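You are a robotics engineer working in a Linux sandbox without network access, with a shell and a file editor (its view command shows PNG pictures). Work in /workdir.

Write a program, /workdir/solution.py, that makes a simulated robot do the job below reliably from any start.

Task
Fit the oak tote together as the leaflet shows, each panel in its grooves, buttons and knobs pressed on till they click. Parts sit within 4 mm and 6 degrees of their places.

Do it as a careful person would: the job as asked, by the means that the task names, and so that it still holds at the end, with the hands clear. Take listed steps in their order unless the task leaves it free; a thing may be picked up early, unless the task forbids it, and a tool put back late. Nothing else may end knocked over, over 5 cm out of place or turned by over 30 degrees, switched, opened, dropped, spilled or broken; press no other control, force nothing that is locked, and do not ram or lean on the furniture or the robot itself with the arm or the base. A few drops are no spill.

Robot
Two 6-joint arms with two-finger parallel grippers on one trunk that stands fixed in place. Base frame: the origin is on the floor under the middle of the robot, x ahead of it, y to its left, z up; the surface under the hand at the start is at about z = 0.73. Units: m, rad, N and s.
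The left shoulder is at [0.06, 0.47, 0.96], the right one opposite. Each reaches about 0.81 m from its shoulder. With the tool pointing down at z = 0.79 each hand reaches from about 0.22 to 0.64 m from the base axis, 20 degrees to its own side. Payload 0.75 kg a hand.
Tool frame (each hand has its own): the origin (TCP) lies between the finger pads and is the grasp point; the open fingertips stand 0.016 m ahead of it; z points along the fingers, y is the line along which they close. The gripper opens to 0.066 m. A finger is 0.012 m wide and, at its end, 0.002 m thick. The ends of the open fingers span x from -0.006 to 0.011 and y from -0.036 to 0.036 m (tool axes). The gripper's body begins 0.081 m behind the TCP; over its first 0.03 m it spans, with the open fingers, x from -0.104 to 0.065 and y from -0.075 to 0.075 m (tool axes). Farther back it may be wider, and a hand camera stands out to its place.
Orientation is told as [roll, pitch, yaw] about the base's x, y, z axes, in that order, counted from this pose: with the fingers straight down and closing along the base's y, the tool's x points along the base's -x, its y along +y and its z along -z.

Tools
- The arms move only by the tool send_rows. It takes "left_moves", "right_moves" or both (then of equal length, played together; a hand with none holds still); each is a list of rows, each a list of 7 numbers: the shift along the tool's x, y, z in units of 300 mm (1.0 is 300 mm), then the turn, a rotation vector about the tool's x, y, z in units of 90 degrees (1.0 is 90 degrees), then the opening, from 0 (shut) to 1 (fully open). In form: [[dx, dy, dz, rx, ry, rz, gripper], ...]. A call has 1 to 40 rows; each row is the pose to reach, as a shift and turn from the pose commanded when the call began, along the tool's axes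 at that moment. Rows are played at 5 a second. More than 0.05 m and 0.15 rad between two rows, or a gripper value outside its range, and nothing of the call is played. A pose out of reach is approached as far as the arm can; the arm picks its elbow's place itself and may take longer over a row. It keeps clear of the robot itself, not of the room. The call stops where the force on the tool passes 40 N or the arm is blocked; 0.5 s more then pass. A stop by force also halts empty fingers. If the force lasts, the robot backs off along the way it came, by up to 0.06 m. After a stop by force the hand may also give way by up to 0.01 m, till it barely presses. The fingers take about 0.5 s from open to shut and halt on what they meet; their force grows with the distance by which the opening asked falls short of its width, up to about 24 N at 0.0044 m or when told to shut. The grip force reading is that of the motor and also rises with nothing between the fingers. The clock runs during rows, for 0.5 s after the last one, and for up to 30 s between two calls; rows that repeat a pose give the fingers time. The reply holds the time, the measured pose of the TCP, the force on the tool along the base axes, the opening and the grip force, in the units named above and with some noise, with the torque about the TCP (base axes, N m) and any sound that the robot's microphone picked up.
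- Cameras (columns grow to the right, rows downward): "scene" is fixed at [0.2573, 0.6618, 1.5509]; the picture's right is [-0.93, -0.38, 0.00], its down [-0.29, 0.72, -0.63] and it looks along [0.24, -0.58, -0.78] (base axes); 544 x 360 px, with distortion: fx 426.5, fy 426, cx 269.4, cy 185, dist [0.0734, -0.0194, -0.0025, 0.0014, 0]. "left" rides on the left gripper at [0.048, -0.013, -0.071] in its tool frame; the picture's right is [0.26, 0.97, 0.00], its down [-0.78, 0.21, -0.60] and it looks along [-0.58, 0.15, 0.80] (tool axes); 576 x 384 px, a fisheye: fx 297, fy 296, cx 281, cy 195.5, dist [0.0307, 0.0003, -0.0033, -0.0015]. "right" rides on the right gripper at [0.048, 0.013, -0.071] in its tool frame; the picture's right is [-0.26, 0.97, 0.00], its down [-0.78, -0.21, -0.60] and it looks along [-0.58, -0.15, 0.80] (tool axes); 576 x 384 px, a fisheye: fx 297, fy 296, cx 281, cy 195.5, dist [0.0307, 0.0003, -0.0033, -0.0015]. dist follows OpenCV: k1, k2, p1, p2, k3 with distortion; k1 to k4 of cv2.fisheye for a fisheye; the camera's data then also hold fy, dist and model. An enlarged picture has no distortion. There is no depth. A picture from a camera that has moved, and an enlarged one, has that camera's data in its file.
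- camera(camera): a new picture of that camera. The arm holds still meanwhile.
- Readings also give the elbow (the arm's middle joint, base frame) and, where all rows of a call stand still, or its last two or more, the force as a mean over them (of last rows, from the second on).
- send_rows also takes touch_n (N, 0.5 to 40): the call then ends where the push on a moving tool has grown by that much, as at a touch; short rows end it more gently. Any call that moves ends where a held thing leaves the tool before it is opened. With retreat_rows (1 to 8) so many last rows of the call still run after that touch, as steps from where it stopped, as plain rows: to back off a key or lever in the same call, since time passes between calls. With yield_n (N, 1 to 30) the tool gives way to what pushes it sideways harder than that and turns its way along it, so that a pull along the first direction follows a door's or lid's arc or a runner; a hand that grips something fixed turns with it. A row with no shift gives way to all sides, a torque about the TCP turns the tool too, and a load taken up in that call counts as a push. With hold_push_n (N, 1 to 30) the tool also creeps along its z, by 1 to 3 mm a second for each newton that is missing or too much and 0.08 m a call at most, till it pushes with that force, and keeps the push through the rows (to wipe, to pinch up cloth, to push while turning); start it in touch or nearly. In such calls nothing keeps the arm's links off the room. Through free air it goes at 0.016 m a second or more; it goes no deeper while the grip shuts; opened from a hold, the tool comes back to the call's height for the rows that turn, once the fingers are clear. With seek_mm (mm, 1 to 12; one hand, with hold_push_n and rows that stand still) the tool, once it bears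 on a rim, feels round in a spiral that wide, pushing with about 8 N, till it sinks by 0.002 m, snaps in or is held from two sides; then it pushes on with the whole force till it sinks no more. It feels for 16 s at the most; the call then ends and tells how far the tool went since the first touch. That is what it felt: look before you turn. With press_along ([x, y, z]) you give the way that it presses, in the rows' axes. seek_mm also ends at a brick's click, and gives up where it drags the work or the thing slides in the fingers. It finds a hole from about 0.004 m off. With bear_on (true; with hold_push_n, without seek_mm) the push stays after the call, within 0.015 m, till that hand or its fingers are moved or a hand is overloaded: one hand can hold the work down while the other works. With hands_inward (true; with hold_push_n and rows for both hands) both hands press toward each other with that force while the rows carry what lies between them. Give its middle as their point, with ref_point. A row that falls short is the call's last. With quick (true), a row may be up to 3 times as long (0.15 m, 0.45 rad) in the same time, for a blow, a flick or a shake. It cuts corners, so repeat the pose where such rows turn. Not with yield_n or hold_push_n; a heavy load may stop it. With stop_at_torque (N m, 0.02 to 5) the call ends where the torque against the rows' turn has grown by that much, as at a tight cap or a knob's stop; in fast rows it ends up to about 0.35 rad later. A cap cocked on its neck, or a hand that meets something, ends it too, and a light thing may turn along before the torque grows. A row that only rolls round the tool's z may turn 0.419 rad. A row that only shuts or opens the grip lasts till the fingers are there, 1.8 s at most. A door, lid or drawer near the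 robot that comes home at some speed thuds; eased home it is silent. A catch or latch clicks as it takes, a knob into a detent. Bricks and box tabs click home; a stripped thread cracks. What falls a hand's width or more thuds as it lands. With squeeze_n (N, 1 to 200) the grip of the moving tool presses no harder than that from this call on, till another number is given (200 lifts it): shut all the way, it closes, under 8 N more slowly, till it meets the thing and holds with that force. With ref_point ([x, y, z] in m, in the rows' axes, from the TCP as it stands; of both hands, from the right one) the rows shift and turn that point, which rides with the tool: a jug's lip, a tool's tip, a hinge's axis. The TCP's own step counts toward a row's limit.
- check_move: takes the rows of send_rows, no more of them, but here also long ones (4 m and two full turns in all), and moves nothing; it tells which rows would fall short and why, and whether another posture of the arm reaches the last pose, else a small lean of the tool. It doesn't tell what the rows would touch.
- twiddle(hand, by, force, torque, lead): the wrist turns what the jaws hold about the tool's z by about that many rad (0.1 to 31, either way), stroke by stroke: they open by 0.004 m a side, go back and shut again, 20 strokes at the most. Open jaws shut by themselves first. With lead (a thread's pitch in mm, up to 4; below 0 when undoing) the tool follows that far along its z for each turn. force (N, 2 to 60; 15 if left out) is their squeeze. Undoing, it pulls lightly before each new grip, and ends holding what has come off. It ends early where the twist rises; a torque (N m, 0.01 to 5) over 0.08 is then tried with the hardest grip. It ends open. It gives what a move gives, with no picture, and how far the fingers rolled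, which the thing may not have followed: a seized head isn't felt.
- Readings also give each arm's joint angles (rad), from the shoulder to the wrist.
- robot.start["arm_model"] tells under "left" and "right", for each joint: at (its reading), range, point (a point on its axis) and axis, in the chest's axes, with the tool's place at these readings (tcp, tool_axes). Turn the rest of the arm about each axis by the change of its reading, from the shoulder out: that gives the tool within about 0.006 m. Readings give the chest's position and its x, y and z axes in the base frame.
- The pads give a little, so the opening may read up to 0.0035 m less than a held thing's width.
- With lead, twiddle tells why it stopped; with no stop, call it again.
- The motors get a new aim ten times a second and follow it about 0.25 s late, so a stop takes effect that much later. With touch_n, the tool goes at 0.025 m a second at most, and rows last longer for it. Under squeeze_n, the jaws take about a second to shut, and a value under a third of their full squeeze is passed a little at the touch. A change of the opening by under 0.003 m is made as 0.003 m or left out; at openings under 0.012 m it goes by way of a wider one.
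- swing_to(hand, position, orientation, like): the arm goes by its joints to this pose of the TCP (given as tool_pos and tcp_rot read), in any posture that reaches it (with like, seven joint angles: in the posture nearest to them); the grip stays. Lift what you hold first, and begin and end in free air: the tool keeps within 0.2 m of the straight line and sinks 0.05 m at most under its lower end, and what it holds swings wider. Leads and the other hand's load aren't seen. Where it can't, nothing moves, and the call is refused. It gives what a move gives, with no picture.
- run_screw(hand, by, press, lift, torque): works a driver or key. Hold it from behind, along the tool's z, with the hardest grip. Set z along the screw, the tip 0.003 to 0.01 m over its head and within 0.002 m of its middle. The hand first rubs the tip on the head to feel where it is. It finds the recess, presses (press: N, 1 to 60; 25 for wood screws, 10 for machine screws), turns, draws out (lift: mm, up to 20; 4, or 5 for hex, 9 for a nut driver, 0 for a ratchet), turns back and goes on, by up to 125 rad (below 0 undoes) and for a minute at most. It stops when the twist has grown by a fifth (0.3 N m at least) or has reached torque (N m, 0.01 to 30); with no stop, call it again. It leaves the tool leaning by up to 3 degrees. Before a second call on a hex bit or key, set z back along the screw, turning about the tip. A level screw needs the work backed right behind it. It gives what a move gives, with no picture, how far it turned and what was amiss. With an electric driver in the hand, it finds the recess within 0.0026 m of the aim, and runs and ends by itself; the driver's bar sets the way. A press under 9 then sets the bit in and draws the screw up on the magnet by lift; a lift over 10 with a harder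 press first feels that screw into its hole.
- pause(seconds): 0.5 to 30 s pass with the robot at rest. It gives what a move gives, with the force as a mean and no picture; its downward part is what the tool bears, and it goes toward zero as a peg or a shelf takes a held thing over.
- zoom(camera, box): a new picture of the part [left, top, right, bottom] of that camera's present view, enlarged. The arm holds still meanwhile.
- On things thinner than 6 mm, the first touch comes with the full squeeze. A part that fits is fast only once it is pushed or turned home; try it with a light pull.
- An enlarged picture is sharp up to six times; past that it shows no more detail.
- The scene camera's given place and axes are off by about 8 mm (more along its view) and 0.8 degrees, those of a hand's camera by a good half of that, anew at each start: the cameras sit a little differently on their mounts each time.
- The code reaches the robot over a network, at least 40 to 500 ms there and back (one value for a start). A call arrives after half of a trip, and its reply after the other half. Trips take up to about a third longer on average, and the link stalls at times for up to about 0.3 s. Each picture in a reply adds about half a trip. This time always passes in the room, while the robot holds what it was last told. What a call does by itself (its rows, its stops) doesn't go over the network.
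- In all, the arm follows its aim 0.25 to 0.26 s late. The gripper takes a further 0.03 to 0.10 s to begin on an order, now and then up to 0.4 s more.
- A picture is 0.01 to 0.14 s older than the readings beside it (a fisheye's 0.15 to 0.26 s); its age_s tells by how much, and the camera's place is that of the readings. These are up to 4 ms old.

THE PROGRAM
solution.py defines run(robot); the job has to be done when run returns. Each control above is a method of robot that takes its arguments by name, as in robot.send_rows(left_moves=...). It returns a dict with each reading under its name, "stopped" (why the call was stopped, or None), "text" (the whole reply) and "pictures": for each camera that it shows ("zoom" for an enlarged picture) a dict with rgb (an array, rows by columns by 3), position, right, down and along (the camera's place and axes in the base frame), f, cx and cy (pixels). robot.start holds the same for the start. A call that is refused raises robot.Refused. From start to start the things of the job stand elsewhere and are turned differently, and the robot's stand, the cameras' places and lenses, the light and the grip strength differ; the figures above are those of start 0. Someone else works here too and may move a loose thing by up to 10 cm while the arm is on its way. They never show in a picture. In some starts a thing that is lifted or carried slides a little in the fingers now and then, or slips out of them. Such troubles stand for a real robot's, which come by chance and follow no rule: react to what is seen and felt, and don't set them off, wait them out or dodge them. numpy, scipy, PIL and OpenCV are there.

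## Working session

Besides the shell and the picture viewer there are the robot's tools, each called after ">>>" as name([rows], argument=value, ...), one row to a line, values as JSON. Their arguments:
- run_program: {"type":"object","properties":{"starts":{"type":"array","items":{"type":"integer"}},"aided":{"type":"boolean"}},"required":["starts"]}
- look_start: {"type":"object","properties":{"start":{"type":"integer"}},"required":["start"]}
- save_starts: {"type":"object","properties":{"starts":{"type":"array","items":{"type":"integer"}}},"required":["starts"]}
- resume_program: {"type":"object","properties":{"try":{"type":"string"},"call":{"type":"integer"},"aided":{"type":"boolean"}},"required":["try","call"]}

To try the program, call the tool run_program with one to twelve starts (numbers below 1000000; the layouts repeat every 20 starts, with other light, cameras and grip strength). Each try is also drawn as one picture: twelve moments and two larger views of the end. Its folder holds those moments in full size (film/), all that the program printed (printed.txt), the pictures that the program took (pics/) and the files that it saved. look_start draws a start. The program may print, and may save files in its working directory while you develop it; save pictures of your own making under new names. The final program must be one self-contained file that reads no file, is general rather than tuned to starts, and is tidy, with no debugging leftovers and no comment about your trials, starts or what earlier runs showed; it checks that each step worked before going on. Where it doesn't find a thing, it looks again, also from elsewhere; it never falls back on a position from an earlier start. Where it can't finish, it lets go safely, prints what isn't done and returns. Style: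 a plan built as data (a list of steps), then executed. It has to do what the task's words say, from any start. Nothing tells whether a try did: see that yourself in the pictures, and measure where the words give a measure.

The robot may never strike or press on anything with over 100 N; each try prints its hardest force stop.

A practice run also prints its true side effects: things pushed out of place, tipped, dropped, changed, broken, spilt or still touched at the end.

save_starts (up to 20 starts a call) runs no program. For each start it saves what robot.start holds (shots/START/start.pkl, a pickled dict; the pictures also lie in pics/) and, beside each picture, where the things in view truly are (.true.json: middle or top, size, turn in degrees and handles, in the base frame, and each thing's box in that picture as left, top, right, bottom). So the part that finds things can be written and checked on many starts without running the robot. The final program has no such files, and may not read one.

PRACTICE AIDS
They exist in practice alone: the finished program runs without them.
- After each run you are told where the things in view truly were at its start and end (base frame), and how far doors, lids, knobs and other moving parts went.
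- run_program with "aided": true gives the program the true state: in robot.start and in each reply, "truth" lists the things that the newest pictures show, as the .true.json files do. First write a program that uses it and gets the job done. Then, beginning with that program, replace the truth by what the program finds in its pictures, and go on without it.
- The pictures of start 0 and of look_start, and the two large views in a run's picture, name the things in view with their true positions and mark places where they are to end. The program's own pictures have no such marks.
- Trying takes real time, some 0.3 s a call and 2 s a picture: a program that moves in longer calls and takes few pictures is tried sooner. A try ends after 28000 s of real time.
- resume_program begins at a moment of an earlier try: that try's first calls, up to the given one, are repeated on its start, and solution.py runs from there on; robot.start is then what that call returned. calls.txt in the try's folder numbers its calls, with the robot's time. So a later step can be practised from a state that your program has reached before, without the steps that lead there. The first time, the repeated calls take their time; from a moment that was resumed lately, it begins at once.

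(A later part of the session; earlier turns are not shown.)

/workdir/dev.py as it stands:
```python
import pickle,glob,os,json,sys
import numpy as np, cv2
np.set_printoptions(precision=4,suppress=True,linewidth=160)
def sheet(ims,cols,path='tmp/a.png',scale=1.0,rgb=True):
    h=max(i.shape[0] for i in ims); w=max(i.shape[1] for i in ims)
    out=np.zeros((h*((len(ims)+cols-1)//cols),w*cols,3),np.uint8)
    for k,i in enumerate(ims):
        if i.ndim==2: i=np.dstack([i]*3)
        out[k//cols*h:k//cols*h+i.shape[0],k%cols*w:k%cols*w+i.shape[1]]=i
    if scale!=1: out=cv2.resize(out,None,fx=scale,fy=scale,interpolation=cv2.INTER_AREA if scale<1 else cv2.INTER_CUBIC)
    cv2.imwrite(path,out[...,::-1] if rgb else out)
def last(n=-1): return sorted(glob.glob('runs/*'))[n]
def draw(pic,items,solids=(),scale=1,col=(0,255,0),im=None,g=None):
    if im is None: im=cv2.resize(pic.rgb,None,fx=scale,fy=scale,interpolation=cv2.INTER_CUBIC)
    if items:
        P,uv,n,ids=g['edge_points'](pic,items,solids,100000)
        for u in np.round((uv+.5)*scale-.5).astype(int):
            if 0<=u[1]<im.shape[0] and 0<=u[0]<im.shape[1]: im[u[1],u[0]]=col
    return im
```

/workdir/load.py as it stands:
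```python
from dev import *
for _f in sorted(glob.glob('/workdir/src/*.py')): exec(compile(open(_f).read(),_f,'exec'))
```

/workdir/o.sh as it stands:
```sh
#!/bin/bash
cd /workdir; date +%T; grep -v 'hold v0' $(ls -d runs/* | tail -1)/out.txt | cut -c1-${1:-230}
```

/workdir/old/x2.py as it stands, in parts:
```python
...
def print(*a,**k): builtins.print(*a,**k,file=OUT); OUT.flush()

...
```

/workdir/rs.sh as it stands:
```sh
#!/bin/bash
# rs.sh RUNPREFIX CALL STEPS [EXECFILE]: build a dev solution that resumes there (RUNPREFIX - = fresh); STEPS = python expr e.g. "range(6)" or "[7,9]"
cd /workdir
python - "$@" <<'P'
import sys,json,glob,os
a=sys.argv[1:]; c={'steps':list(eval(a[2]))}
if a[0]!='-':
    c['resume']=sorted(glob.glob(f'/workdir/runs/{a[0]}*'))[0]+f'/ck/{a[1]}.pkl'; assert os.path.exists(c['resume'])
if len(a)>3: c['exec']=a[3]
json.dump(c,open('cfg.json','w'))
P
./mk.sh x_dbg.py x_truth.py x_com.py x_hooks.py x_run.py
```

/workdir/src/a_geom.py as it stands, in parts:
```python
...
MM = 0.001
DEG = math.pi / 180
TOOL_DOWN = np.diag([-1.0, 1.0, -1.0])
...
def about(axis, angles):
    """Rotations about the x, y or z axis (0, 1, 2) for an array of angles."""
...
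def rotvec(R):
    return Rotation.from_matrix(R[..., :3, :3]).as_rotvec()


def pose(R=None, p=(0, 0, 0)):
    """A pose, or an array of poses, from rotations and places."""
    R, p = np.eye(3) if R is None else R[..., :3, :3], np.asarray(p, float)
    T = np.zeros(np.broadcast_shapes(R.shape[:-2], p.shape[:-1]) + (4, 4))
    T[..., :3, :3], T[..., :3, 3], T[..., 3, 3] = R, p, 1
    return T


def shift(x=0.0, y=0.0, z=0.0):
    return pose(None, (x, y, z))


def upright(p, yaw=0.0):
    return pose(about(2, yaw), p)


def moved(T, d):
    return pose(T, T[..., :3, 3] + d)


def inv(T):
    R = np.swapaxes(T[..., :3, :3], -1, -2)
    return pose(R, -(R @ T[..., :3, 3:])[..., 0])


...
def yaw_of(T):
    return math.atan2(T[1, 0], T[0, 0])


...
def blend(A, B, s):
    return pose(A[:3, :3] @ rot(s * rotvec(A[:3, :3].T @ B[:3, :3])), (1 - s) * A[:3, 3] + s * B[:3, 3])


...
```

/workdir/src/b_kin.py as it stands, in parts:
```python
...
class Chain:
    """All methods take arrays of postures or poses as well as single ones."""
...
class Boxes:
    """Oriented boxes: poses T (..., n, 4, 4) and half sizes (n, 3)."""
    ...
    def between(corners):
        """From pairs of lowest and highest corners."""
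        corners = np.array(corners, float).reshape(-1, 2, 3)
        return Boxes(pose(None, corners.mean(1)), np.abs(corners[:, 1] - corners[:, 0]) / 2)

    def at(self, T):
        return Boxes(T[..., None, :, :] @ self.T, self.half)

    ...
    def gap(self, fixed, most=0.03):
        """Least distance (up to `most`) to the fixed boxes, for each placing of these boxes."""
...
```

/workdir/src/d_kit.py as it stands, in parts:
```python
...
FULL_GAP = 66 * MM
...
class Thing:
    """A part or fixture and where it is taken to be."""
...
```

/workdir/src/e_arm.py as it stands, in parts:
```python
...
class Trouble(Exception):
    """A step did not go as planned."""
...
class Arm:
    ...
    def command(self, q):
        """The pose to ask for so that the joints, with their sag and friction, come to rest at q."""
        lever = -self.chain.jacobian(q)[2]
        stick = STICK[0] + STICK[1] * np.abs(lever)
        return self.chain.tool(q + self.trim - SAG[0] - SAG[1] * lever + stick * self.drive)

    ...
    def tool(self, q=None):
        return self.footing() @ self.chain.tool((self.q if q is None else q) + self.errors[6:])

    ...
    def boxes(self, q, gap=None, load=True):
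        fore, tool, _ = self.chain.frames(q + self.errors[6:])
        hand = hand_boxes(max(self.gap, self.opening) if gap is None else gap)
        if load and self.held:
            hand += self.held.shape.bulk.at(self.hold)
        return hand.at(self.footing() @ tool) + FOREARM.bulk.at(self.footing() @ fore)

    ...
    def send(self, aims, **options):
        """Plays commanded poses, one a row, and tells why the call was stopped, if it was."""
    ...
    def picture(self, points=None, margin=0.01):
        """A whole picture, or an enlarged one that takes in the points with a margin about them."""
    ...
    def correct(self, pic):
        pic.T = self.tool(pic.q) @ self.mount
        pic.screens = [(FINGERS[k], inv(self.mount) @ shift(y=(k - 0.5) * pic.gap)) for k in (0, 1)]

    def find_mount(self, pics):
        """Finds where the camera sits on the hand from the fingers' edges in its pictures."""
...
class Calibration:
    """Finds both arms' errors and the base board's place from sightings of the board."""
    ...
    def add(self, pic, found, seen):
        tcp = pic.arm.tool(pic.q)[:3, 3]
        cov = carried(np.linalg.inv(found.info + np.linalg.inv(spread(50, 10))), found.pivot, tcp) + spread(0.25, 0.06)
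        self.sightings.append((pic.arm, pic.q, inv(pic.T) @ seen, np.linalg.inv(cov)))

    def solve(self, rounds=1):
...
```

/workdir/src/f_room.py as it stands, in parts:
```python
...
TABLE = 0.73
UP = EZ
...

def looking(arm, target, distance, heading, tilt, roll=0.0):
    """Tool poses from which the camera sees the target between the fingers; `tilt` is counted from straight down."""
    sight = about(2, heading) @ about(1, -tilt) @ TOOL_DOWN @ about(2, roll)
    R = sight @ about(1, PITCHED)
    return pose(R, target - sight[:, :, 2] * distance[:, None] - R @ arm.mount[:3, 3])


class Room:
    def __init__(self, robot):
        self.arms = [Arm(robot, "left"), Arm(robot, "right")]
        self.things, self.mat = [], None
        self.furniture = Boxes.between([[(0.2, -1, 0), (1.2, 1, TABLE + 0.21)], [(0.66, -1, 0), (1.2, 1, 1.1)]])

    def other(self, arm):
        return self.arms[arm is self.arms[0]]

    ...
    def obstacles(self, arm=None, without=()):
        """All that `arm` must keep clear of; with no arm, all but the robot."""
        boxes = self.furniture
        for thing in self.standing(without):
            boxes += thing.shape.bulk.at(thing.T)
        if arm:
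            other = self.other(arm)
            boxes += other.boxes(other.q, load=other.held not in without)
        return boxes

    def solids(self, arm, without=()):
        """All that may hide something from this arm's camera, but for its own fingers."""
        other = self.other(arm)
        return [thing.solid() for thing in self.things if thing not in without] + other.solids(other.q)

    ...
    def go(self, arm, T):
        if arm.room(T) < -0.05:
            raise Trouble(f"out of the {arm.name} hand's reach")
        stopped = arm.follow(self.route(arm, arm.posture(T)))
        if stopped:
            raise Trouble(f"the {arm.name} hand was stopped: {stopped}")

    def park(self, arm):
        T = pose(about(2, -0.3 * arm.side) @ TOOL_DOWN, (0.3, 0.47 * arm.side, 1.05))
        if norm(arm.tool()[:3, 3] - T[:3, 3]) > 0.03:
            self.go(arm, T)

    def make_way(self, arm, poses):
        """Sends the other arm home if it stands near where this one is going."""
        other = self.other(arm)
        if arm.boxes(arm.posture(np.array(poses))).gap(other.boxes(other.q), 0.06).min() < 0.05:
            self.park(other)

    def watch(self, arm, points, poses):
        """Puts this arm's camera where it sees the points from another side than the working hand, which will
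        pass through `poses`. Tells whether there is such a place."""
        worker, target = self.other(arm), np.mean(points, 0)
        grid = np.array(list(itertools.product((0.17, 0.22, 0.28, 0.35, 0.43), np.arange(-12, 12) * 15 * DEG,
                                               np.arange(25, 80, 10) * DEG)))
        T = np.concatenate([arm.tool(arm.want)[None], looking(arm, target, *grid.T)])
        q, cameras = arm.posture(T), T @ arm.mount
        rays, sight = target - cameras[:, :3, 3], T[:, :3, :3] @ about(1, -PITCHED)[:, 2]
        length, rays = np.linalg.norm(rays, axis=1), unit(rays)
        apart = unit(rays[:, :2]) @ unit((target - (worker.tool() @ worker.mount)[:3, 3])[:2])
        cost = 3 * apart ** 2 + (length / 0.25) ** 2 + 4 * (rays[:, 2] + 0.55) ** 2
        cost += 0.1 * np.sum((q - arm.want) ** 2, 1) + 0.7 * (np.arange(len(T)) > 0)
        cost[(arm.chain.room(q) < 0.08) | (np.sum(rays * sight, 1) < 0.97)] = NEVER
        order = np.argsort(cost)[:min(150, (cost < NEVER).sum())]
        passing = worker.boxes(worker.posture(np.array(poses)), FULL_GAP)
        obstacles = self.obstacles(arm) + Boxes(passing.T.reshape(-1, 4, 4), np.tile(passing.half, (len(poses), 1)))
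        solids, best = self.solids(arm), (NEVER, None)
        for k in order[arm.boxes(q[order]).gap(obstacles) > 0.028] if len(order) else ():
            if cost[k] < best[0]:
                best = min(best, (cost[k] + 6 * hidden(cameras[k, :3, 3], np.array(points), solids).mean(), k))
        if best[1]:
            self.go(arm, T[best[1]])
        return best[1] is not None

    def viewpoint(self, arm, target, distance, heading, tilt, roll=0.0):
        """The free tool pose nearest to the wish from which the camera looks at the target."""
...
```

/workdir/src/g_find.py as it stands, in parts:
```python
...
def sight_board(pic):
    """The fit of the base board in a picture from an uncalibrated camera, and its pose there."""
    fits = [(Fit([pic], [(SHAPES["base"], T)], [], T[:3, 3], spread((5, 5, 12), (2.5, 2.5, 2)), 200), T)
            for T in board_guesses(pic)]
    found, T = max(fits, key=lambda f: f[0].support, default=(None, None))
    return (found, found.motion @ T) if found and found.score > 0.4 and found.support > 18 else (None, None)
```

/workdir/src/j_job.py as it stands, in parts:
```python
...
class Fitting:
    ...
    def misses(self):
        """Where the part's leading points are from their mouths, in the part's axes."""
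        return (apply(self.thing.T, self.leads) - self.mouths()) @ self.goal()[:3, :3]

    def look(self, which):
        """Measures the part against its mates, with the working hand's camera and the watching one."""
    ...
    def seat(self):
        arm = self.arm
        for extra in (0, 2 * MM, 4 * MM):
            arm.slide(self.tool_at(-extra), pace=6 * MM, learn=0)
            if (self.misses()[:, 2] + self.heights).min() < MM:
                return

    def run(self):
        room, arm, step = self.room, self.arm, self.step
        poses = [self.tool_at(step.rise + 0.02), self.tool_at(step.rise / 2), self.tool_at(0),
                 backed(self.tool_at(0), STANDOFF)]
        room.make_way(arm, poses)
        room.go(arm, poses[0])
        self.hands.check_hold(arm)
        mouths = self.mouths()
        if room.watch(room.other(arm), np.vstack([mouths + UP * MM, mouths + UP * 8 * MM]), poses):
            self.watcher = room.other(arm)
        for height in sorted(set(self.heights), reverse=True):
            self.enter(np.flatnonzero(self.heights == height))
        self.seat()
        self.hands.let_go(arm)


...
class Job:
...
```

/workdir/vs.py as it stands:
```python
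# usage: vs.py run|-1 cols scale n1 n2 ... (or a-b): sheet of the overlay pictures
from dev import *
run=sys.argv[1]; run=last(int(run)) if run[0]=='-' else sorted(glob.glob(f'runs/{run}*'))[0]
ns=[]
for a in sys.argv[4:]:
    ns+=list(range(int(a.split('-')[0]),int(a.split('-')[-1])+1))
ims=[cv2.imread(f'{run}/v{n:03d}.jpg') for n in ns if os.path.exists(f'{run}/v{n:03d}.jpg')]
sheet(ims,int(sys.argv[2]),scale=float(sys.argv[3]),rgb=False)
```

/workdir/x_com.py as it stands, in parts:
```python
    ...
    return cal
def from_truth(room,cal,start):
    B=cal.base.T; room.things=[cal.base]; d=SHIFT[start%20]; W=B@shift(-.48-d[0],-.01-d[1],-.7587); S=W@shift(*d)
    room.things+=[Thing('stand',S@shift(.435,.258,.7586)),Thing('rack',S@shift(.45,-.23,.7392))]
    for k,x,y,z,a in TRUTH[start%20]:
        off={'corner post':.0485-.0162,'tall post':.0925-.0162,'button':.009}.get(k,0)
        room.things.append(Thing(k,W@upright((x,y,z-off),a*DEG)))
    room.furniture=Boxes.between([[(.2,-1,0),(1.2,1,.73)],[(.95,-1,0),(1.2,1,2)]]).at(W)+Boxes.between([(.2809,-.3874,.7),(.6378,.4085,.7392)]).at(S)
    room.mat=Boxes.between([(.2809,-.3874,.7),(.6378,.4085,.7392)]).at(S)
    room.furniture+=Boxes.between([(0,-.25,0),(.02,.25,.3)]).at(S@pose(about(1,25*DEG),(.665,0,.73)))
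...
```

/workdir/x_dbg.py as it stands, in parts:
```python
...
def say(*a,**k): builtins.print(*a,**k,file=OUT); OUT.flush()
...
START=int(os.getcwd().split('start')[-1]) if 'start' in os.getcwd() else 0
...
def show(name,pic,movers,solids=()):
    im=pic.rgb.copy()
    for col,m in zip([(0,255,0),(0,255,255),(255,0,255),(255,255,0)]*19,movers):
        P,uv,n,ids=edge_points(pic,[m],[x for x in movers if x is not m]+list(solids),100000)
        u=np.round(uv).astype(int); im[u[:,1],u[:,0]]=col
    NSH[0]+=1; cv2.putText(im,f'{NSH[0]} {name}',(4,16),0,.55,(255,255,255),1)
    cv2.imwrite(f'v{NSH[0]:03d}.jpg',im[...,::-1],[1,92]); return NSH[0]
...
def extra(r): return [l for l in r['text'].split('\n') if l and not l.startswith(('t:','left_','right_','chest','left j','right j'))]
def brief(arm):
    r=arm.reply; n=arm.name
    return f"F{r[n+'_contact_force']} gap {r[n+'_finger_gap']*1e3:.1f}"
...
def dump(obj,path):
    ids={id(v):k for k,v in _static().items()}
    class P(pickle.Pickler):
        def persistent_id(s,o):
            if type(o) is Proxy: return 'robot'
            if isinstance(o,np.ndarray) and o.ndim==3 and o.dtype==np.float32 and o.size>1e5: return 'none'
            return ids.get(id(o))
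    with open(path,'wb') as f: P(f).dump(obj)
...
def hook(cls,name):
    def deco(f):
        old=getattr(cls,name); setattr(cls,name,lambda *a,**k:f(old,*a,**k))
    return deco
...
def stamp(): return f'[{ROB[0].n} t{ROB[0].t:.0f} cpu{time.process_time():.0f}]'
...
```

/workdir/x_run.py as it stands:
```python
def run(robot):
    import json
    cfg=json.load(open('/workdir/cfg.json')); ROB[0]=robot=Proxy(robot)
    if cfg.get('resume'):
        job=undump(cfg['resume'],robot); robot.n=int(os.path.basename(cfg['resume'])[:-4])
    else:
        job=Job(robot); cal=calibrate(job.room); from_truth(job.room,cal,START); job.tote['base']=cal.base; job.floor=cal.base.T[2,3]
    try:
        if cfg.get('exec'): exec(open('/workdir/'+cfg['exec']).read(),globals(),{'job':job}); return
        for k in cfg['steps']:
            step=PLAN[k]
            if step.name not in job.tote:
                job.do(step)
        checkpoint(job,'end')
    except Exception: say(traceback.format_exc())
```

View /workdir/tmp/a.png

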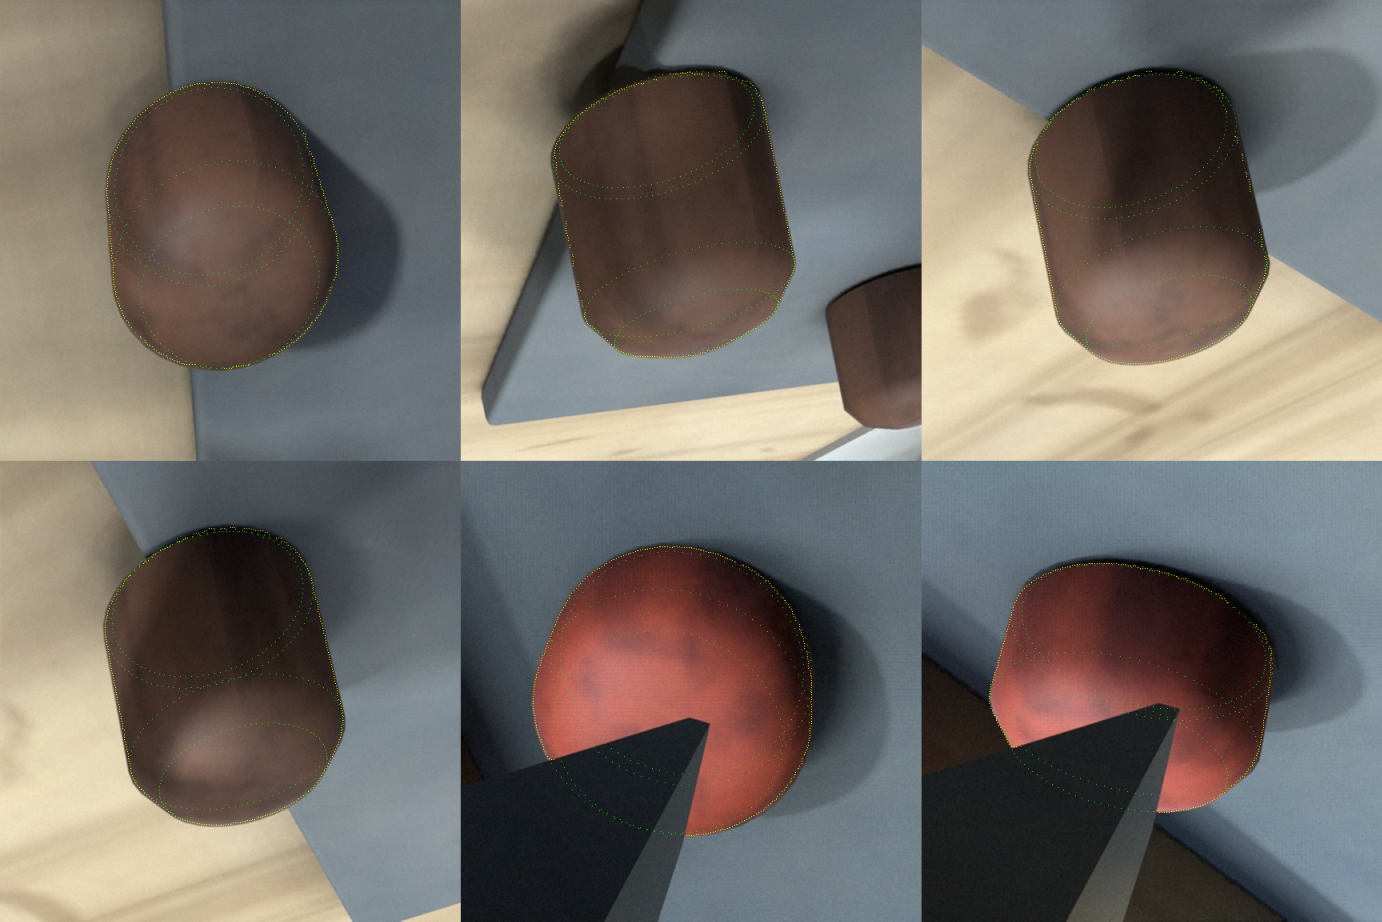

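```bash
cd /workdir && python - <<'E'
import re
s=open('src/d_kit.py').read()
s=re.sub(r'BUTTON_PROFILE = .*','BUTTON_PROFILE = np.array([(15, 0), (15.9, 1), (15.9, 12.1), (12.9, 16), (5, 17.8)]) * MM',s)
s=re.sub(r'KNOB_PROFILE = .*','KNOB_PROFILE = np.array([(12.1, 0), (13.1, 1), (13.1, 19.9), (10.2, 23.9), (4, 25.7)]) * MM',s)
open('src/d_kit.py','w').write(s)
s=open('src/f_room.py').read()
s=s.replace("""        if best[1]:
            self.go""","""        if best[1]:
            arm.opening = FULL_GAP
            self.go""").replace("arm.boxes(q[order]).gap(obstacles) > 0.028]","arm.boxes(q[order], FULL_GAP).gap(obstacles) > 0.028]")
open('src/f_room.py','w').write(s)
s=open('src/j_job.py').read()
s=s.replace("""    def run(self):
        room, arm, step""","""    def press(self):
        arm = self.arm
        start = arm.aim
        for k in range(14):
            arm.send([moved(start, -UP * (3 * k + d) * MM) for d in (1.5, 3, 3)])
            say('   press', k, *(self.misses() * 1e3), brief(arm), extra(arm.reply))
            if 'click' in arm.reply["text"] or arm.reply["stopped"]:
                break
        self.look([0])
        arm.send([blend(arm.aim, arm.command(arm.q), s) for s in (0.3, 0.6, 1, 1)])
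        say('   eased', *(self.misses() * 1e3), brief(arm), extra(arm.reply))

    def run(self):
        room, arm, step""").replace("        self.seat()\n","        self.press() if step.clicks else self.seat()\n")
open('src/j_job.py','w').write(s)
E
./rs.sh 018 319 "[14,12]"
```

```text
00:50:07
```

>>> resume_program(try="018_start0", call=319)

```text
start 0: the program ran to its end; ended at 802 s after 42 calls; force stops 0; side effects: none; picture: runs/021_start0/film.png
truly, at the start (base frame, m): corner post middle [0.591, 0.397, 0.787], turned -169.0 degrees; corner post middle [0.593, 0.229, 0.787], turned 108.0 degrees; corner post middle [0.356, 0.16, 0.787], turned -177.0 degrees; corner post middle [0.533, 0.177, 0.787], turned -68.0 degrees; tall post middle [0.52, 0.225, 0.835], turned -90.0 degrees; tall post middle [0.52, 0.291, 0.835], turned -90.0 degrees; ply panel middle [0.335, -0.23, 0.778], turned -90.0 degrees; ply panel middle [0.381, -0.23, 0.778], turned -90.0 degrees; ply panel middle [0.427, -0.23, 0.778], turned -90.0 degrees; ply panel middle [0.473, -0.23, 0.778], turned -90.0 degrees; ply panel middle [0.519, -0.23, 0.778], turned -90.0 degrees; ply panel middle [0.565, -0.23, 0.778], turned -90.0 degrees; carrying bar middle [0.307, -0.034, 0.749], turned 59.0 degrees; red button middle [0.274, 0.323, 0.746], turned -153.0 degrees; red button middle [0.631, 0.167, 0.748], turned -100.0 degrees; red button middle [0.379, 0.342, 0.748], turned -111.0 degrees
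truly, at the end (base frame, m): corner post middle [0.538, 0.125, 0.791], turned -180.0 degrees; corner post middle [0.422, -0.107, 0.791], turned 0.0 degrees; corner post middle [0.538, -0.107, 0.791], turned 90.0 degrees; corner post middle [0.422, 0.125, 0.791], turned -87.0 degrees; tall post middle [0.422, 0.009, 0.835], turned -90.0 degrees; tall post middle [0.538, 0.009, 0.835], turned -92.0 degrees; ply panel middle [0.479, -0.107, 0.794], turned -1.0 degrees; ply panel middle [0.422, -0.049, 0.794], turned 90.0 degrees; ply panel middle [0.427, -0.23, 0.778], turned -90.0 degrees; ply panel middle [0.538, -0.049, 0.794], turned 91.0 degrees; ply panel middle [0.519, -0.23, 0.778], turned -90.0 degrees; ply panel middle [0.565, -0.23, 0.778], turned -90.0 degrees; carrying bar middle [0.307, -0.034, 0.749], turned 59.0 degrees; red button middle [0.273, 0.323, 0.745], turned -153.0 degrees; red button middle [0.631, 0.167, 0.748], turned -100.0 degrees; red button middle [0.422, 0.125, 0.84], turned 151.0 degrees
```

```bash
cd /workdir && ./o.sh
```

```text
00:51:38
[319 t0 cpu1] CHECKPOINT near left button
[319 t0 cpu2] pick left button [378. 343. 740.] p[ 0.  0. 12.] az0 t0
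  see v1 [ 0.  -0.5  0.9  0.   0.1  0.3] 0.82/19
  hold v2 [ 1.  -0.1 -2.2  0.1  0.2 -0.2] 0.76/18 gap 31.0
[326 t741 cpu2] CHECKPOINT near left button
[326 t741 cpu3] fit left p[1. 0. 8.] az16 t0
  look v[3, 4] miss [ 1.8 -0.2  9.5] rot [ 0.1 -0.9 -0.7] scores [67 43 72 44 49 85] tote [-0.3  0.1  0.6] w [ 0.2 -0.2  0.9] F[0.8, 0.3, 3.7] gap 31.0
  edged 4 [ 0.5 -0.4  2.8] rot [-0.3 -0.1  0.4] F[5.0, -4.4, 1.0] gap 31.0
  plunged 1 [-0.5  0.8 -5.6] F[-4.9, 4.4, 1.6] gap 31.0
  look v[5, 6] miss [-0.2  0.  -6.9] rot [-0.1  1.3  0.8] scores [72 47 74 39 53 73] tote [ 0.4 -0.2  0.8] w [ 0.2 -0.2  0.8] F[-4.9, 4.4, 1.6] gap 31.0
   press 0 [ 0.3  0.1 -6.2] F[-0.5, -0.4, 4.0] gap 31.0 []
   press 1 [ 1.1 -1.1 -7.2] F[1.1, -1.5, 5.7] gap 31.0 []
   press 2 [ 1.9 -1.7 -7.4] F[-0.5, 0.0, 9.6] gap 31.0 []
   !! call 343 None ['heard: snap']
   press 3 [ 2.4 -2.1 -8.3] F[4.4, -4.0, 14.5] gap 31.0 ['heard: snap']
   press 4 [ 3.5 -2.5 -8.7] F[1.6, -1.0, 15.4] gap 31.0 []
   press 5 [  3.8  -2.8 -11.7] F[-0.4, 0.6, 15.6] gap 31.0 []
   press 6 [  4.4  -3.1 -13.1] F[-0.7, 1.8, 16.6] gap 31.0 []
   press 7 [  4.8  -2.5 -19. ] F[-0.7, -0.7, 15.0] gap 29.0 []
   press 8 [  5.3  -3.2 -18.9] F[-1.7, 1.8, 18.0] gap 29.0 []
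   press 9 [  5.7  -3.7 -19. ] F[2.2, -0.7, 21.5] gap 29.0 []
   press 10 [  5.4  -2.9 -25.1] F[0.6, 0.5, 18.1] gap 27.8 []
   press 11 [  5.4  -2.8 -26.1] F[-1.5, 1.5, 19.4] gap 27.8 []
   press 12 [  5.6  -2.5 -27.8] F[0.4, 1.9, 19.1] gap 27.3 []
   press 13 [  5.6  -2.3 -30. ] F[-0.5, 2.2, 19.4] gap 27.0 []
  look v[7, 8] miss [ 10.4   1.  -30.9] rot [-0.  -3.  -0.5] scores [69 23 17 37 51  3] tote [0.9 0.  0. ] w [ 0.4 -0.2  0.6] F[-0.5, 2.2, 19.4] gap 27.0
   eased [ 10.3   0.4 -30.5] F[-6.0, 4.1, 1.4] gap 26.7 []
  let go at [432.5 127.6 810. ] 809.9 [-0.2 -3.1] F[-6.0, 4.1, 1.4] gap 26.7
[359 t797 cpu4] CHECKPOINT far left button
[359 t797 cpu5] pick left button [273. 324. 738.] p[ 0.  0. 12.] az150 t30
   !! call 360 None ["left hand out of reach, approached as far as the arm can: row 16 (row 16: the arm would meet the robot's body; short by 0.01 m and 0.017 rad)"]
  see v9 [ 0.7  0.6  1.2  0.  -0.4  0.2] 0.24/6
Traceback (most recent call last):
  File "solution.py", line 1786, in run
    job.do(step)
    ~~~~~~^^^^^^
  File "solution.py", line 1644, in do
    self.advance(step)
    ~~~~~~~~~~~~^^^^^^
  File "solution.py", line 1691, in <lambda>
    old=getattr(cls,name); setattr(cls,name,lambda *a,**k:f(old,*a,**k))
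                                                          ~^^^^^^^^^^^^
  File "solution.py", line 1773, in _
    checkpoint(s,step.name); return old(s,step)
                                    ~~~^^^^^^^^
  File "solution.py", line 1625, in advance
    return self.pick_best(step, values)
           ~~~~~~~~~~~~~~^^^^^^^^^^^^^^
  File "solution.py", line 1616, in pick_best
    self.hands.pick(arm, thing, G)
    ~~~~~~~~~~~~~~~^^^^^^^^^^^^^^^
  File "solution.py", line 1691, in <lambda>
    old=getattr(cls,name); setattr(cls,name,lambda *a,**k:f(old,*a,**k))
                                                          ~^^^^^^^^^^^^
  File "solution.py", line 1740, in _
    say(stamp(),'pick',arm.name,thing.kind,np.round(thing.T[:3,3]*1e3),gname(G)); return old(s,arm,thing,G)
                                                                                         ~~~^^^^^^^^^^^^^^^
  File "solution.py", line 1379, in pick
    arm.hold = self.take(arm, thing, G, spread((3, 3, 1.5), (0.7, 0.7, 3)))
               ~~~~~~~~~^^^^^^^^^^^^^^^^^^^^^^^^^^^^^^^^^^^^^^^^^^^^^^^^^^^
  File "solution.py", line 1366, in take
    raise Lost(thing, "is not where it was seen")
<run_path>.Lost: the button is not where it was seen
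```

```bash
cd /workdir
cat > e1.py <<'E'
room=job.room; L,R=room.arms; hands=job.hands
room.park(R); room.park(L); L.opening=FULL_GAP
pics=[]
for tgt,d,h,t in [((.15,.3,.85),.35,-150,45),((.15,0,.85),.4,-140,50)]:
    T=room.viewpoint(L,np.array(tgt),d,h*DEG,t*DEG)
    if T is not None: room.go(L,T); pics.append(L.picture())
room.park(L)
for p in pics: show('x',p,[])
dump(pics,'e.pkl')
def chk(arm,poses):
    steps=inv(arm.aim)@np.array(poses)
    rows=np.column_stack([steps[:,:3,3]/.3,rotvec(steps)/(math.pi/2),np.ones(len(steps))])
    return arm.robot.check_move(**{arm.name+'_moves':rows.tolist()})
for y in (.33,.15):
  for tilt in (0,30,60):
    Rm=about(1,-tilt*DEG)@TOOL_DOWN
    r=chk(L,[pose(Rm,(.45,y,.95))]+[pose(Rm,(x,y,.76)) for x in np.arange(.45,.15,-.01)])
    say(y,tilt,r['text'][:700])
E
./rs.sh 018 319 "[]" e1.py
```

```text
00:52:07
```

>>> resume_program(try="018_start0", call=319)

```text
start 0: the program ran to its end; ended at 756 s after 13 calls; force stops 0; side effects: none; picture: runs/022_start0/film.png
truly, at the start (base frame, m): corner post middle [0.591, 0.397, 0.787], turned -169.0 degrees; corner post middle [0.593, 0.229, 0.787], turned 108.0 degrees; corner post middle [0.356, 0.16, 0.787], turned -177.0 degrees; corner post middle [0.533, 0.177, 0.787], turned -68.0 degrees; tall post middle [0.52, 0.225, 0.835], turned -90.0 degrees; tall post middle [0.52, 0.291, 0.835], turned -90.0 degrees; ply panel middle [0.335, -0.23, 0.778], turned -90.0 degrees; ply panel middle [0.381, -0.23, 0.778], turned -90.0 degrees; ply panel middle [0.427, -0.23, 0.778], turned -90.0 degrees; ply panel middle [0.473, -0.23, 0.778], turned -90.0 degrees; ply panel middle [0.519, -0.23, 0.778], turned -90.0 degrees; ply panel middle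 [0.565, -0.23, 0.778], turned -90.0 degrees; carrying bar middle [0.307, -0.034, 0.749], turned 59.0 degrees; red button middle [0.274, 0.323, 0.746], turned -153.0 degrees; red button middle [0.631, 0.167, 0.748], turned -100.0 degrees; red button middle [0.379, 0.342, 0.748], turned -111.0 degrees
truly, at the end (base frame, m): corner post middle [0.537, 0.126, 0.791], turned -180.0 degrees; corner post middle [0.421, -0.106, 0.791], turned 0.0 degrees; corner post middle [0.538, -0.106, 0.791], turned 90.0 degrees; corner post middle [0.422, 0.126, 0.791], turned -89.0 degrees; tall post middle [0.421, 0.01, 0.835], turned -90.0 degrees; tall post middle [0.538, 0.01, 0.835], turned -92.0 degrees; ply panel middle [0.479, -0.106, 0.794], turned -1.0 degrees; ply panel middle [0.421, -0.049, 0.794], turned 90.0 degrees; ply panel middle [0.427, -0.23, 0.778], turned -90.0 degrees; ply panel middle [0.538, -0.049, 0.794], turned 91.0 degrees; ply panel middle [0.519, -0.23, 0.778], turned -90.0 degrees; ply panel middle [0.565, -0.23, 0.778], turned -90.0 degrees; carrying bar middle [0.307, -0.034, 0.749], turned 59.0 degrees; red button middle [0.273, 0.323, 0.745], turned -153.0 degrees; red button middle [0.631, 0.167, 0.748], turned -100.0 degrees; red button middle [0.379, 0.342, 0.748], turned -111.0 degrees
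```

```bash
cd /workdir && ./o.sh 700; python vs.py -1 2 1.2 1-2
```

```text
00:52:44
0.33 0 left hand would fall short: row 24, 25, 26, 27, 28, 29, 30, 31, 32 (row 24: the arm would meet the robot's body; short by 0.007 m and 0.0 rad; no clear posture reaches the last pose from here)
0.33 30 left hand would fall short: row 20, 21, 22, 23, 24, 25, 26, 27, 28, 29, 30, 31, 32 (row 20: the arm would meet the robot's body; short by 0.006 m and 0.0 rad; no clear posture reaches the last pose from here)
0.33 60 left hand would fall short: row 3, 4, 5, 6, 7, 8, 9, 10, 11, 12, 13, 14, 15, 16, 17, 18, 19, 20, 21, 22, 23, 24, 25, 26, 27, 28, 29, 30, 31, 32 (row 3: joint 6 at its end (1 is at the shoulder); short by 0.011 m and 0.017 rad; no clear posture reaches the last pose from here)
0.15 0 left hand would fall short: row 24, 25, 26, 27, 28, 29, 30, 31, 32 (row 24: the arm would meet the robot's body; short by 0.006 m and 0.0 rad; no clear posture reaches the last pose from here)
0.15 30 left hand would fall short: row 20, 21, 22, 23, 24, 25, 26, 27, 28, 29, 30, 31, 32 (row 20: the arm would meet the robot's body; short by 0.006 m and 0.0 rad; no clear posture reaches the last pose from here)
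0.15 60 left hand would fall short: row 12, 13, 14, 15, 16, 17, 18, 19, 20, 21, 22, 23, 24, 25, 26, 27, 28, 29, 30, 31, 32 (row 12: the arm would meet the robot's body; short by 0.006 m and 0.0 rad; no clear posture reaches the last pose from here)
```

View /workdir/tmp/a.png

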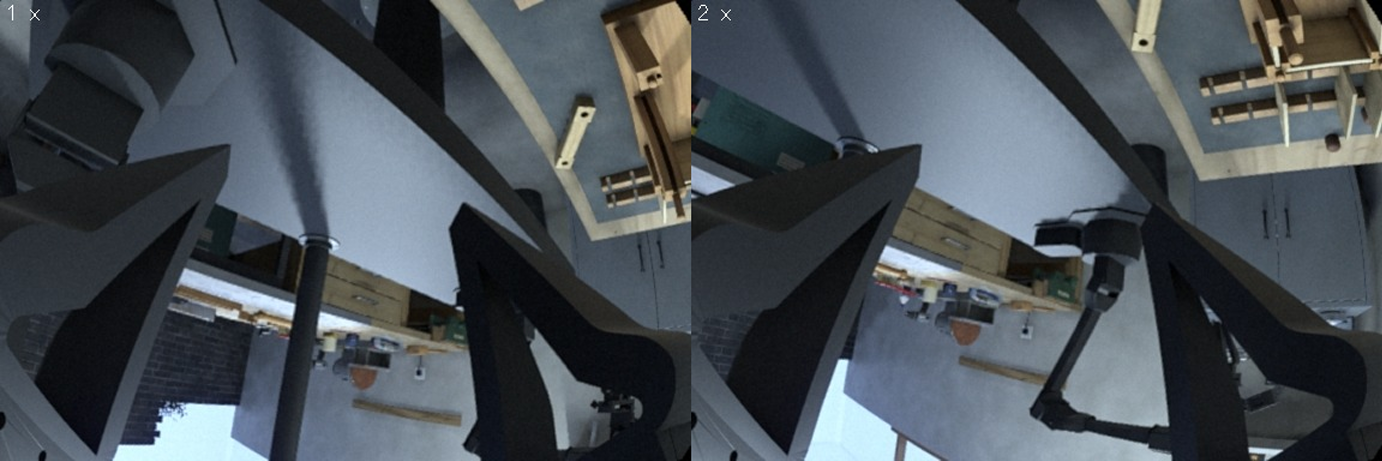

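```bash
cd /workdir && export OMP_NUM_THREADS=1 OPENBLAS_NUM_THREADS=1 && cat > t_s.py <<'E'
from load import *
np.set_printoptions(precision=3,suppress=True)
ims=[]
for n in range(20):
    s=pickle.load(open(f'shots/{n}/start.pkl','rb'))
    c=[Chain(s['arm_model'][a],np.array(s['chest position'])) for a in('left','right')]
    print(n,c[0].shoulder,c[1].shoulder,np.round(s['pictures']['scene']['position'],2),np.array(s['left_tool_pos']),np.array(s['right_tool_pos']))
    ims.append(s['pictures']['scene']['rgb'])
sheet(ims,4,scale=.75)
E
python t_s.py
```

```text
0 [0.06 0.47 0.96] [ 0.06 -0.47  0.96] [0.26 0.66 1.55] [0.295 0.196 1.092] [ 0.284 -0.046  1.047]
1 [0.06 0.47 0.96] [ 0.06 -0.47  0.96] [0.2  0.59 1.68] [0.372 0.256 1.038] [ 0.345 -0.073  1.03 ]
2 [0.06 0.47 0.96] [ 0.06 -0.47  0.96] [-0.3   0.76  1.66] [0.35 0.04 1.01] [ 0.366 -0.349  0.991]
3 [0.06 0.47 0.96] [ 0.06 -0.47  0.96] [ 0.25 -0.87  1.38] [0.349 0.041 0.962] [ 0.404 -0.292  1.067]
4 [0.06 0.47 0.96] [ 0.06 -0.47  0.96] [0.28 0.6  1.63] [0.303 0.182 1.094] [ 0.331 -0.122  1.034]
5 [0.06 0.47 0.96] [ 0.06 -0.47  0.96] [0.37 0.56 1.61] [0.325 0.139 1.003] [ 0.263 -0.121  1.08 ]
6 [0.06 0.47 0.96] [ 0.06 -0.47  0.96] [ 0.21 -0.84  1.38] [0.265 0.117 1.067] [ 0.274 -0.091  1.08 ]
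7 [0.06 0.47 0.96] [ 0.06 -0.47  0.96] [ 0.01 -0.95  2.21] [0.315 0.159 1.072] [ 0.342 -0.085  1.007]
8 [0.06 0.47 0.96] [ 0.06 -0.47  0.96] [-0.05 -0.68  1.95] [0.383 0.166 0.988] [ 0.365 -0.202  1.025]
9 [0.06 0.47 0.96] [ 0.06 -0.47  0.96] [-0.06 -0.82  2.28] [0.439 0.269 1.   ] [ 0.338 -0.098  0.984]
10 [0.06 0.47 0.96] [ 0.06 -0.47  0.96] [0.25 0.66 1.48] [0.319 0.152 1.049] [ 0.32  -0.147  1.053]
11 [0.06 0.47 0.96] [ 0.06 -0.47  0.96] [-0.28  0.57  1.85] [0.323 0.143 1.055] [ 0.33  -0.123  1.011]
12 [0.06 0.47 0.96] [ 0.06 -0.47  0.96] [0.4  0.71 1.5 ] [0.302 0.183 1.085] [ 0.281 -0.062  1.048]
13 [0.06 0.47 0.96] [ 0.06 -0.47  0.96] [ 0.22 -0.47  1.67] [0.382 0.386 1.028] [ 0.344 -0.072  0.962]
14 [0.06 0.47 0.96] [ 0.06 -0.47  0.96] [-0.01 -0.56  1.97] [0.268 0.767 1.051] [ 0.282 -0.063  1.049]
15 [0.06 0.47 0.96] [ 0.06 -0.47  0.96] [-0.46 -0.73  2.13] [0.379 0.173 0.986] [ 0.338 -0.102  1.038]
16 [0.06 0.47 0.96] [ 0.06 -0.47  0.96] [-0.16  0.58  1.66] [0.262 0.644 1.065] [ 0.307 -0.173  1.063]
17 [0.06 0.47 0.96] [ 0.06 -0.47  0.96] [-0.09 -0.39  1.94] [0.419 0.228 0.997] [ 0.397 -0.126  0.963]
18 [0.06 0.47 0.96] [ 0.06 -0.47  0.96] [0.37 0.44 1.57] [0.34  0.094 1.008] [ 0.342 -0.239  1.055]
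19 [0.06 0.47 0.96] [ 0.06 -0.47  0.96] [ 0.17 -0.81  1.38] [0.415 0.276 1.034] [ 0.345 -0.069  0.962]
```

View /workdir/tmp/a.png

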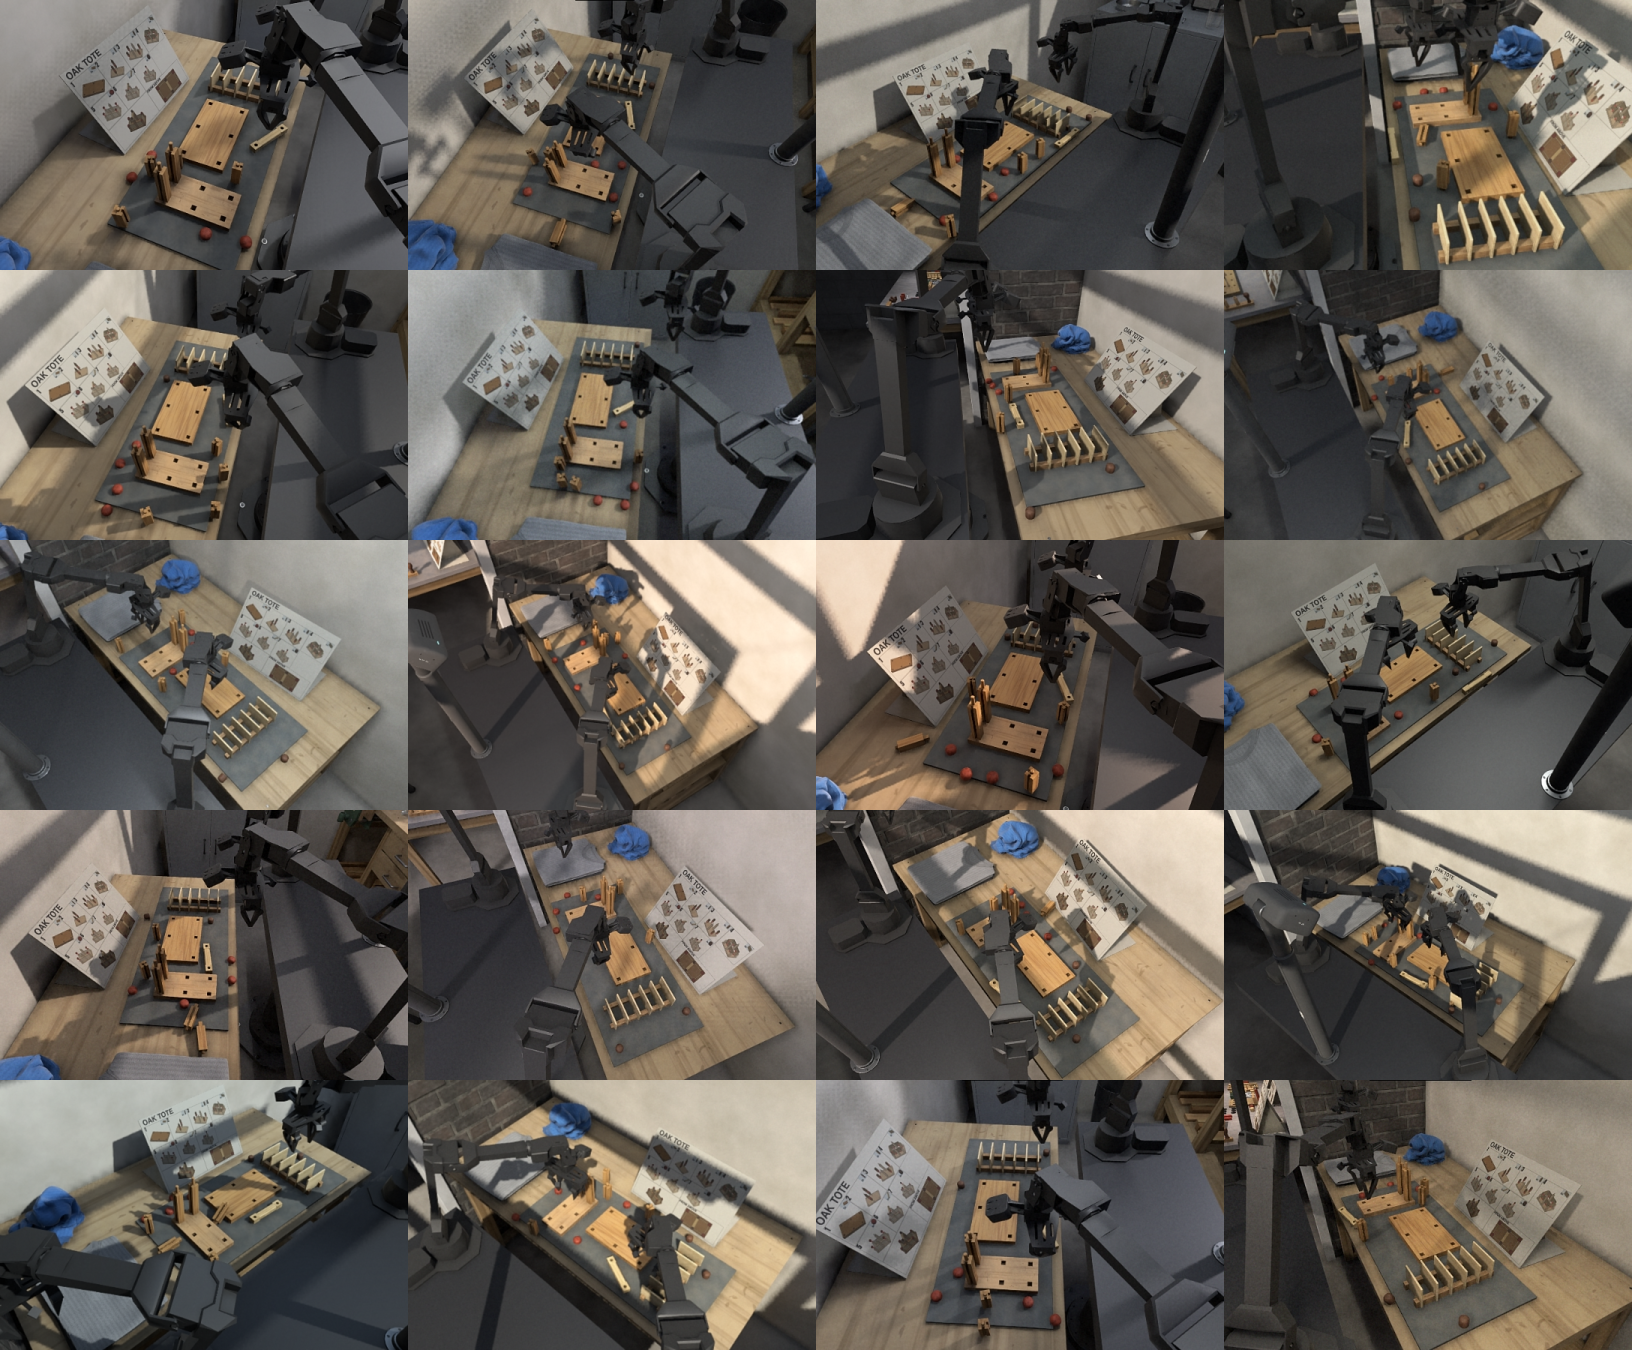

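```bash
cd /workdir && python - <<'E'
s=open('src/f_room.py').read()
s=s.replace("""        self.furniture = Boxes.between([[(0.2, -1, 0), (1.2, 1, TABLE + 0.21)], [(0.66, -1, 0), (1.2, 1, 1.1)]])
""","""        self.trunk = sum((TRUNK.at(shift(*arm.chain.shoulder)) for arm in self.arms), Boxes())
        self.furniture = UNSURVEYED
""").replace("        boxes = self.furniture\n","        boxes = self.trunk + self.furniture\n")
s=s.replace("""

def looking(""","""TRUNK = Boxes.between([[(-0.3, -0.5, -0.175), (0.118, 0.5, -0.115)], [(-0.1, -0.08, -0.13), (0.08, 0.08, 0.04)]])
UNSURVEYED = Boxes.between([[(0.2, -1, 0), (1.2, 1, TABLE + 0.21)], [(0.66, -1, 0), (1.2, 1, 1.1)]])


def looking(""",1)
open('src/f_room.py','w').write(s)
s=open('src/g_find.py').read()
s+='''

def look_at(room, arm, target, distance, swing, tilt, reach, roll=0):
    """A picture of all within `reach` of the target; `swing` is counted from the arm's own bearing on it."""
    bearing = math.atan2(*(target - arm.chain.shoulder)[1::-1])
    T = room.viewpoint(arm, target, distance, bearing + swing * arm.side * DEG, tilt * DEG, roll * arm.side * DEG)
    if T is None:
        return None
    arm.opening = FULL_GAP if arm.held is None else arm.opening
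    room.make_way(arm, [T])
    room.go(arm, T)
    pic = arm.picture(target, reach)
    pic.screens += [(shape, inv(pic.T) @ T) for shape, T in room.other(arm).solids(room.other(arm).q)]
    return pic


def calibrate(room):
    """Sights the base board from several postures of each arm. Returns the board and the pictures."""
    calibration, pics = None, []
    hunt = [np.array([0.48, y, TABLE]) for y in (-0.05, 0.17, -0.27, 0.39, -0.49)]
    for arm in room.arms:
        room.park(room.other(arm))
        seen = 0
        for attempt, (distance, swing, tilt, roll) in enumerate(itertools.islice(itertools.cycle(SIGHTINGS), 14)):
            target = calibration.base.T[:3, 3] if calibration else hunt[attempt % len(hunt)]
            pic = look_at(room, arm, target, distance, swing, tilt, 0.21, roll)
            if pic is None:
                continue
            if not any(one.arm is arm for one in pics):
                arm.find_mount([pic, arm.picture(arm.tool()[:3, 3], 0.055)])
            pics.append(pic)
            found, T = sight_board(pic)
            if found:
                calibration = calibration or Calibration(room.arms, Thing("base", upright(T[:3, 3], yaw_of(T))))
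                calibration.add(pic, found, T)
                calibration.solve(6)
                seen += 1
            if seen == len(SIGHTINGS):
                break
        if seen < 3:
            raise Trouble(f"the {arm.name} camera does not find the base board")
    for pic in pics:
        pic.arm.correct(pic)
    return calibration.base, pics


def look_round(room, base):
    """Pictures of the table on both sides of the base board, each place from several sides."""
    pics = []
    for arm in room.arms[::-1]:
        for x, y, swings in SURVEY:
            target = np.array([*(base.T[:2, 3] + (x, y * arm.side)), TABLE + 0.03])
            pics += [look_at(room, arm, target, 0.33, swing, 28, 0.19) for swing in swings]
        room.park(arm)
    return [pic for pic in pics if pic]


SIGHTINGS = [(0.36, 20, 20, 0), (0.33, 50, 25, 25), (0.3, -30, 35, -20), (0.3, 5, 45, 30), (0.3, 40, 45, -35)]
SURVEY = [(-0.13, 0.1, (60, -60)), (0.1, 0.17, (-40, 40)), (0.1, 0.35, (45, -45)), (-0.12, 0.34, (-75, 0, 75))]
'''
open('src/g_find.py','w').write(s)
s=open('x_com.py').read(); s=s[s.index('def from_truth'):]; open('x_com.py','w').write(s)
s=open('x_run.py').read()
s=s.replace("job=Job(robot); cal=calibrate(job.room); from_truth(job.room,cal,START); job.tote['base']=cal.base; job.floor=cal.base.T[2,3]","job=Job(robot)")
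open('x_run.py','w').write(s)
E
cat > e1.py <<'E'
room=job.room
@hook(Calibration,'add')
def _(old,s,pic,f,T): say(' sight',pic.arm.name,f'{f.score:.2f}/{f.support:.0f}'); old(s,pic,f,T)
base,pics=calibrate(room); say(stamp(),len(pics),base.T[:3,3]*1e3,yaw_of(base.T)/DEG)
pics+=look_round(room,base); say(stamp(),len(pics))
dump((job,base,pics),'survey.pkl')
E
./rs.sh - 0 "[]" e1.py
```

```text
00:54:52
```

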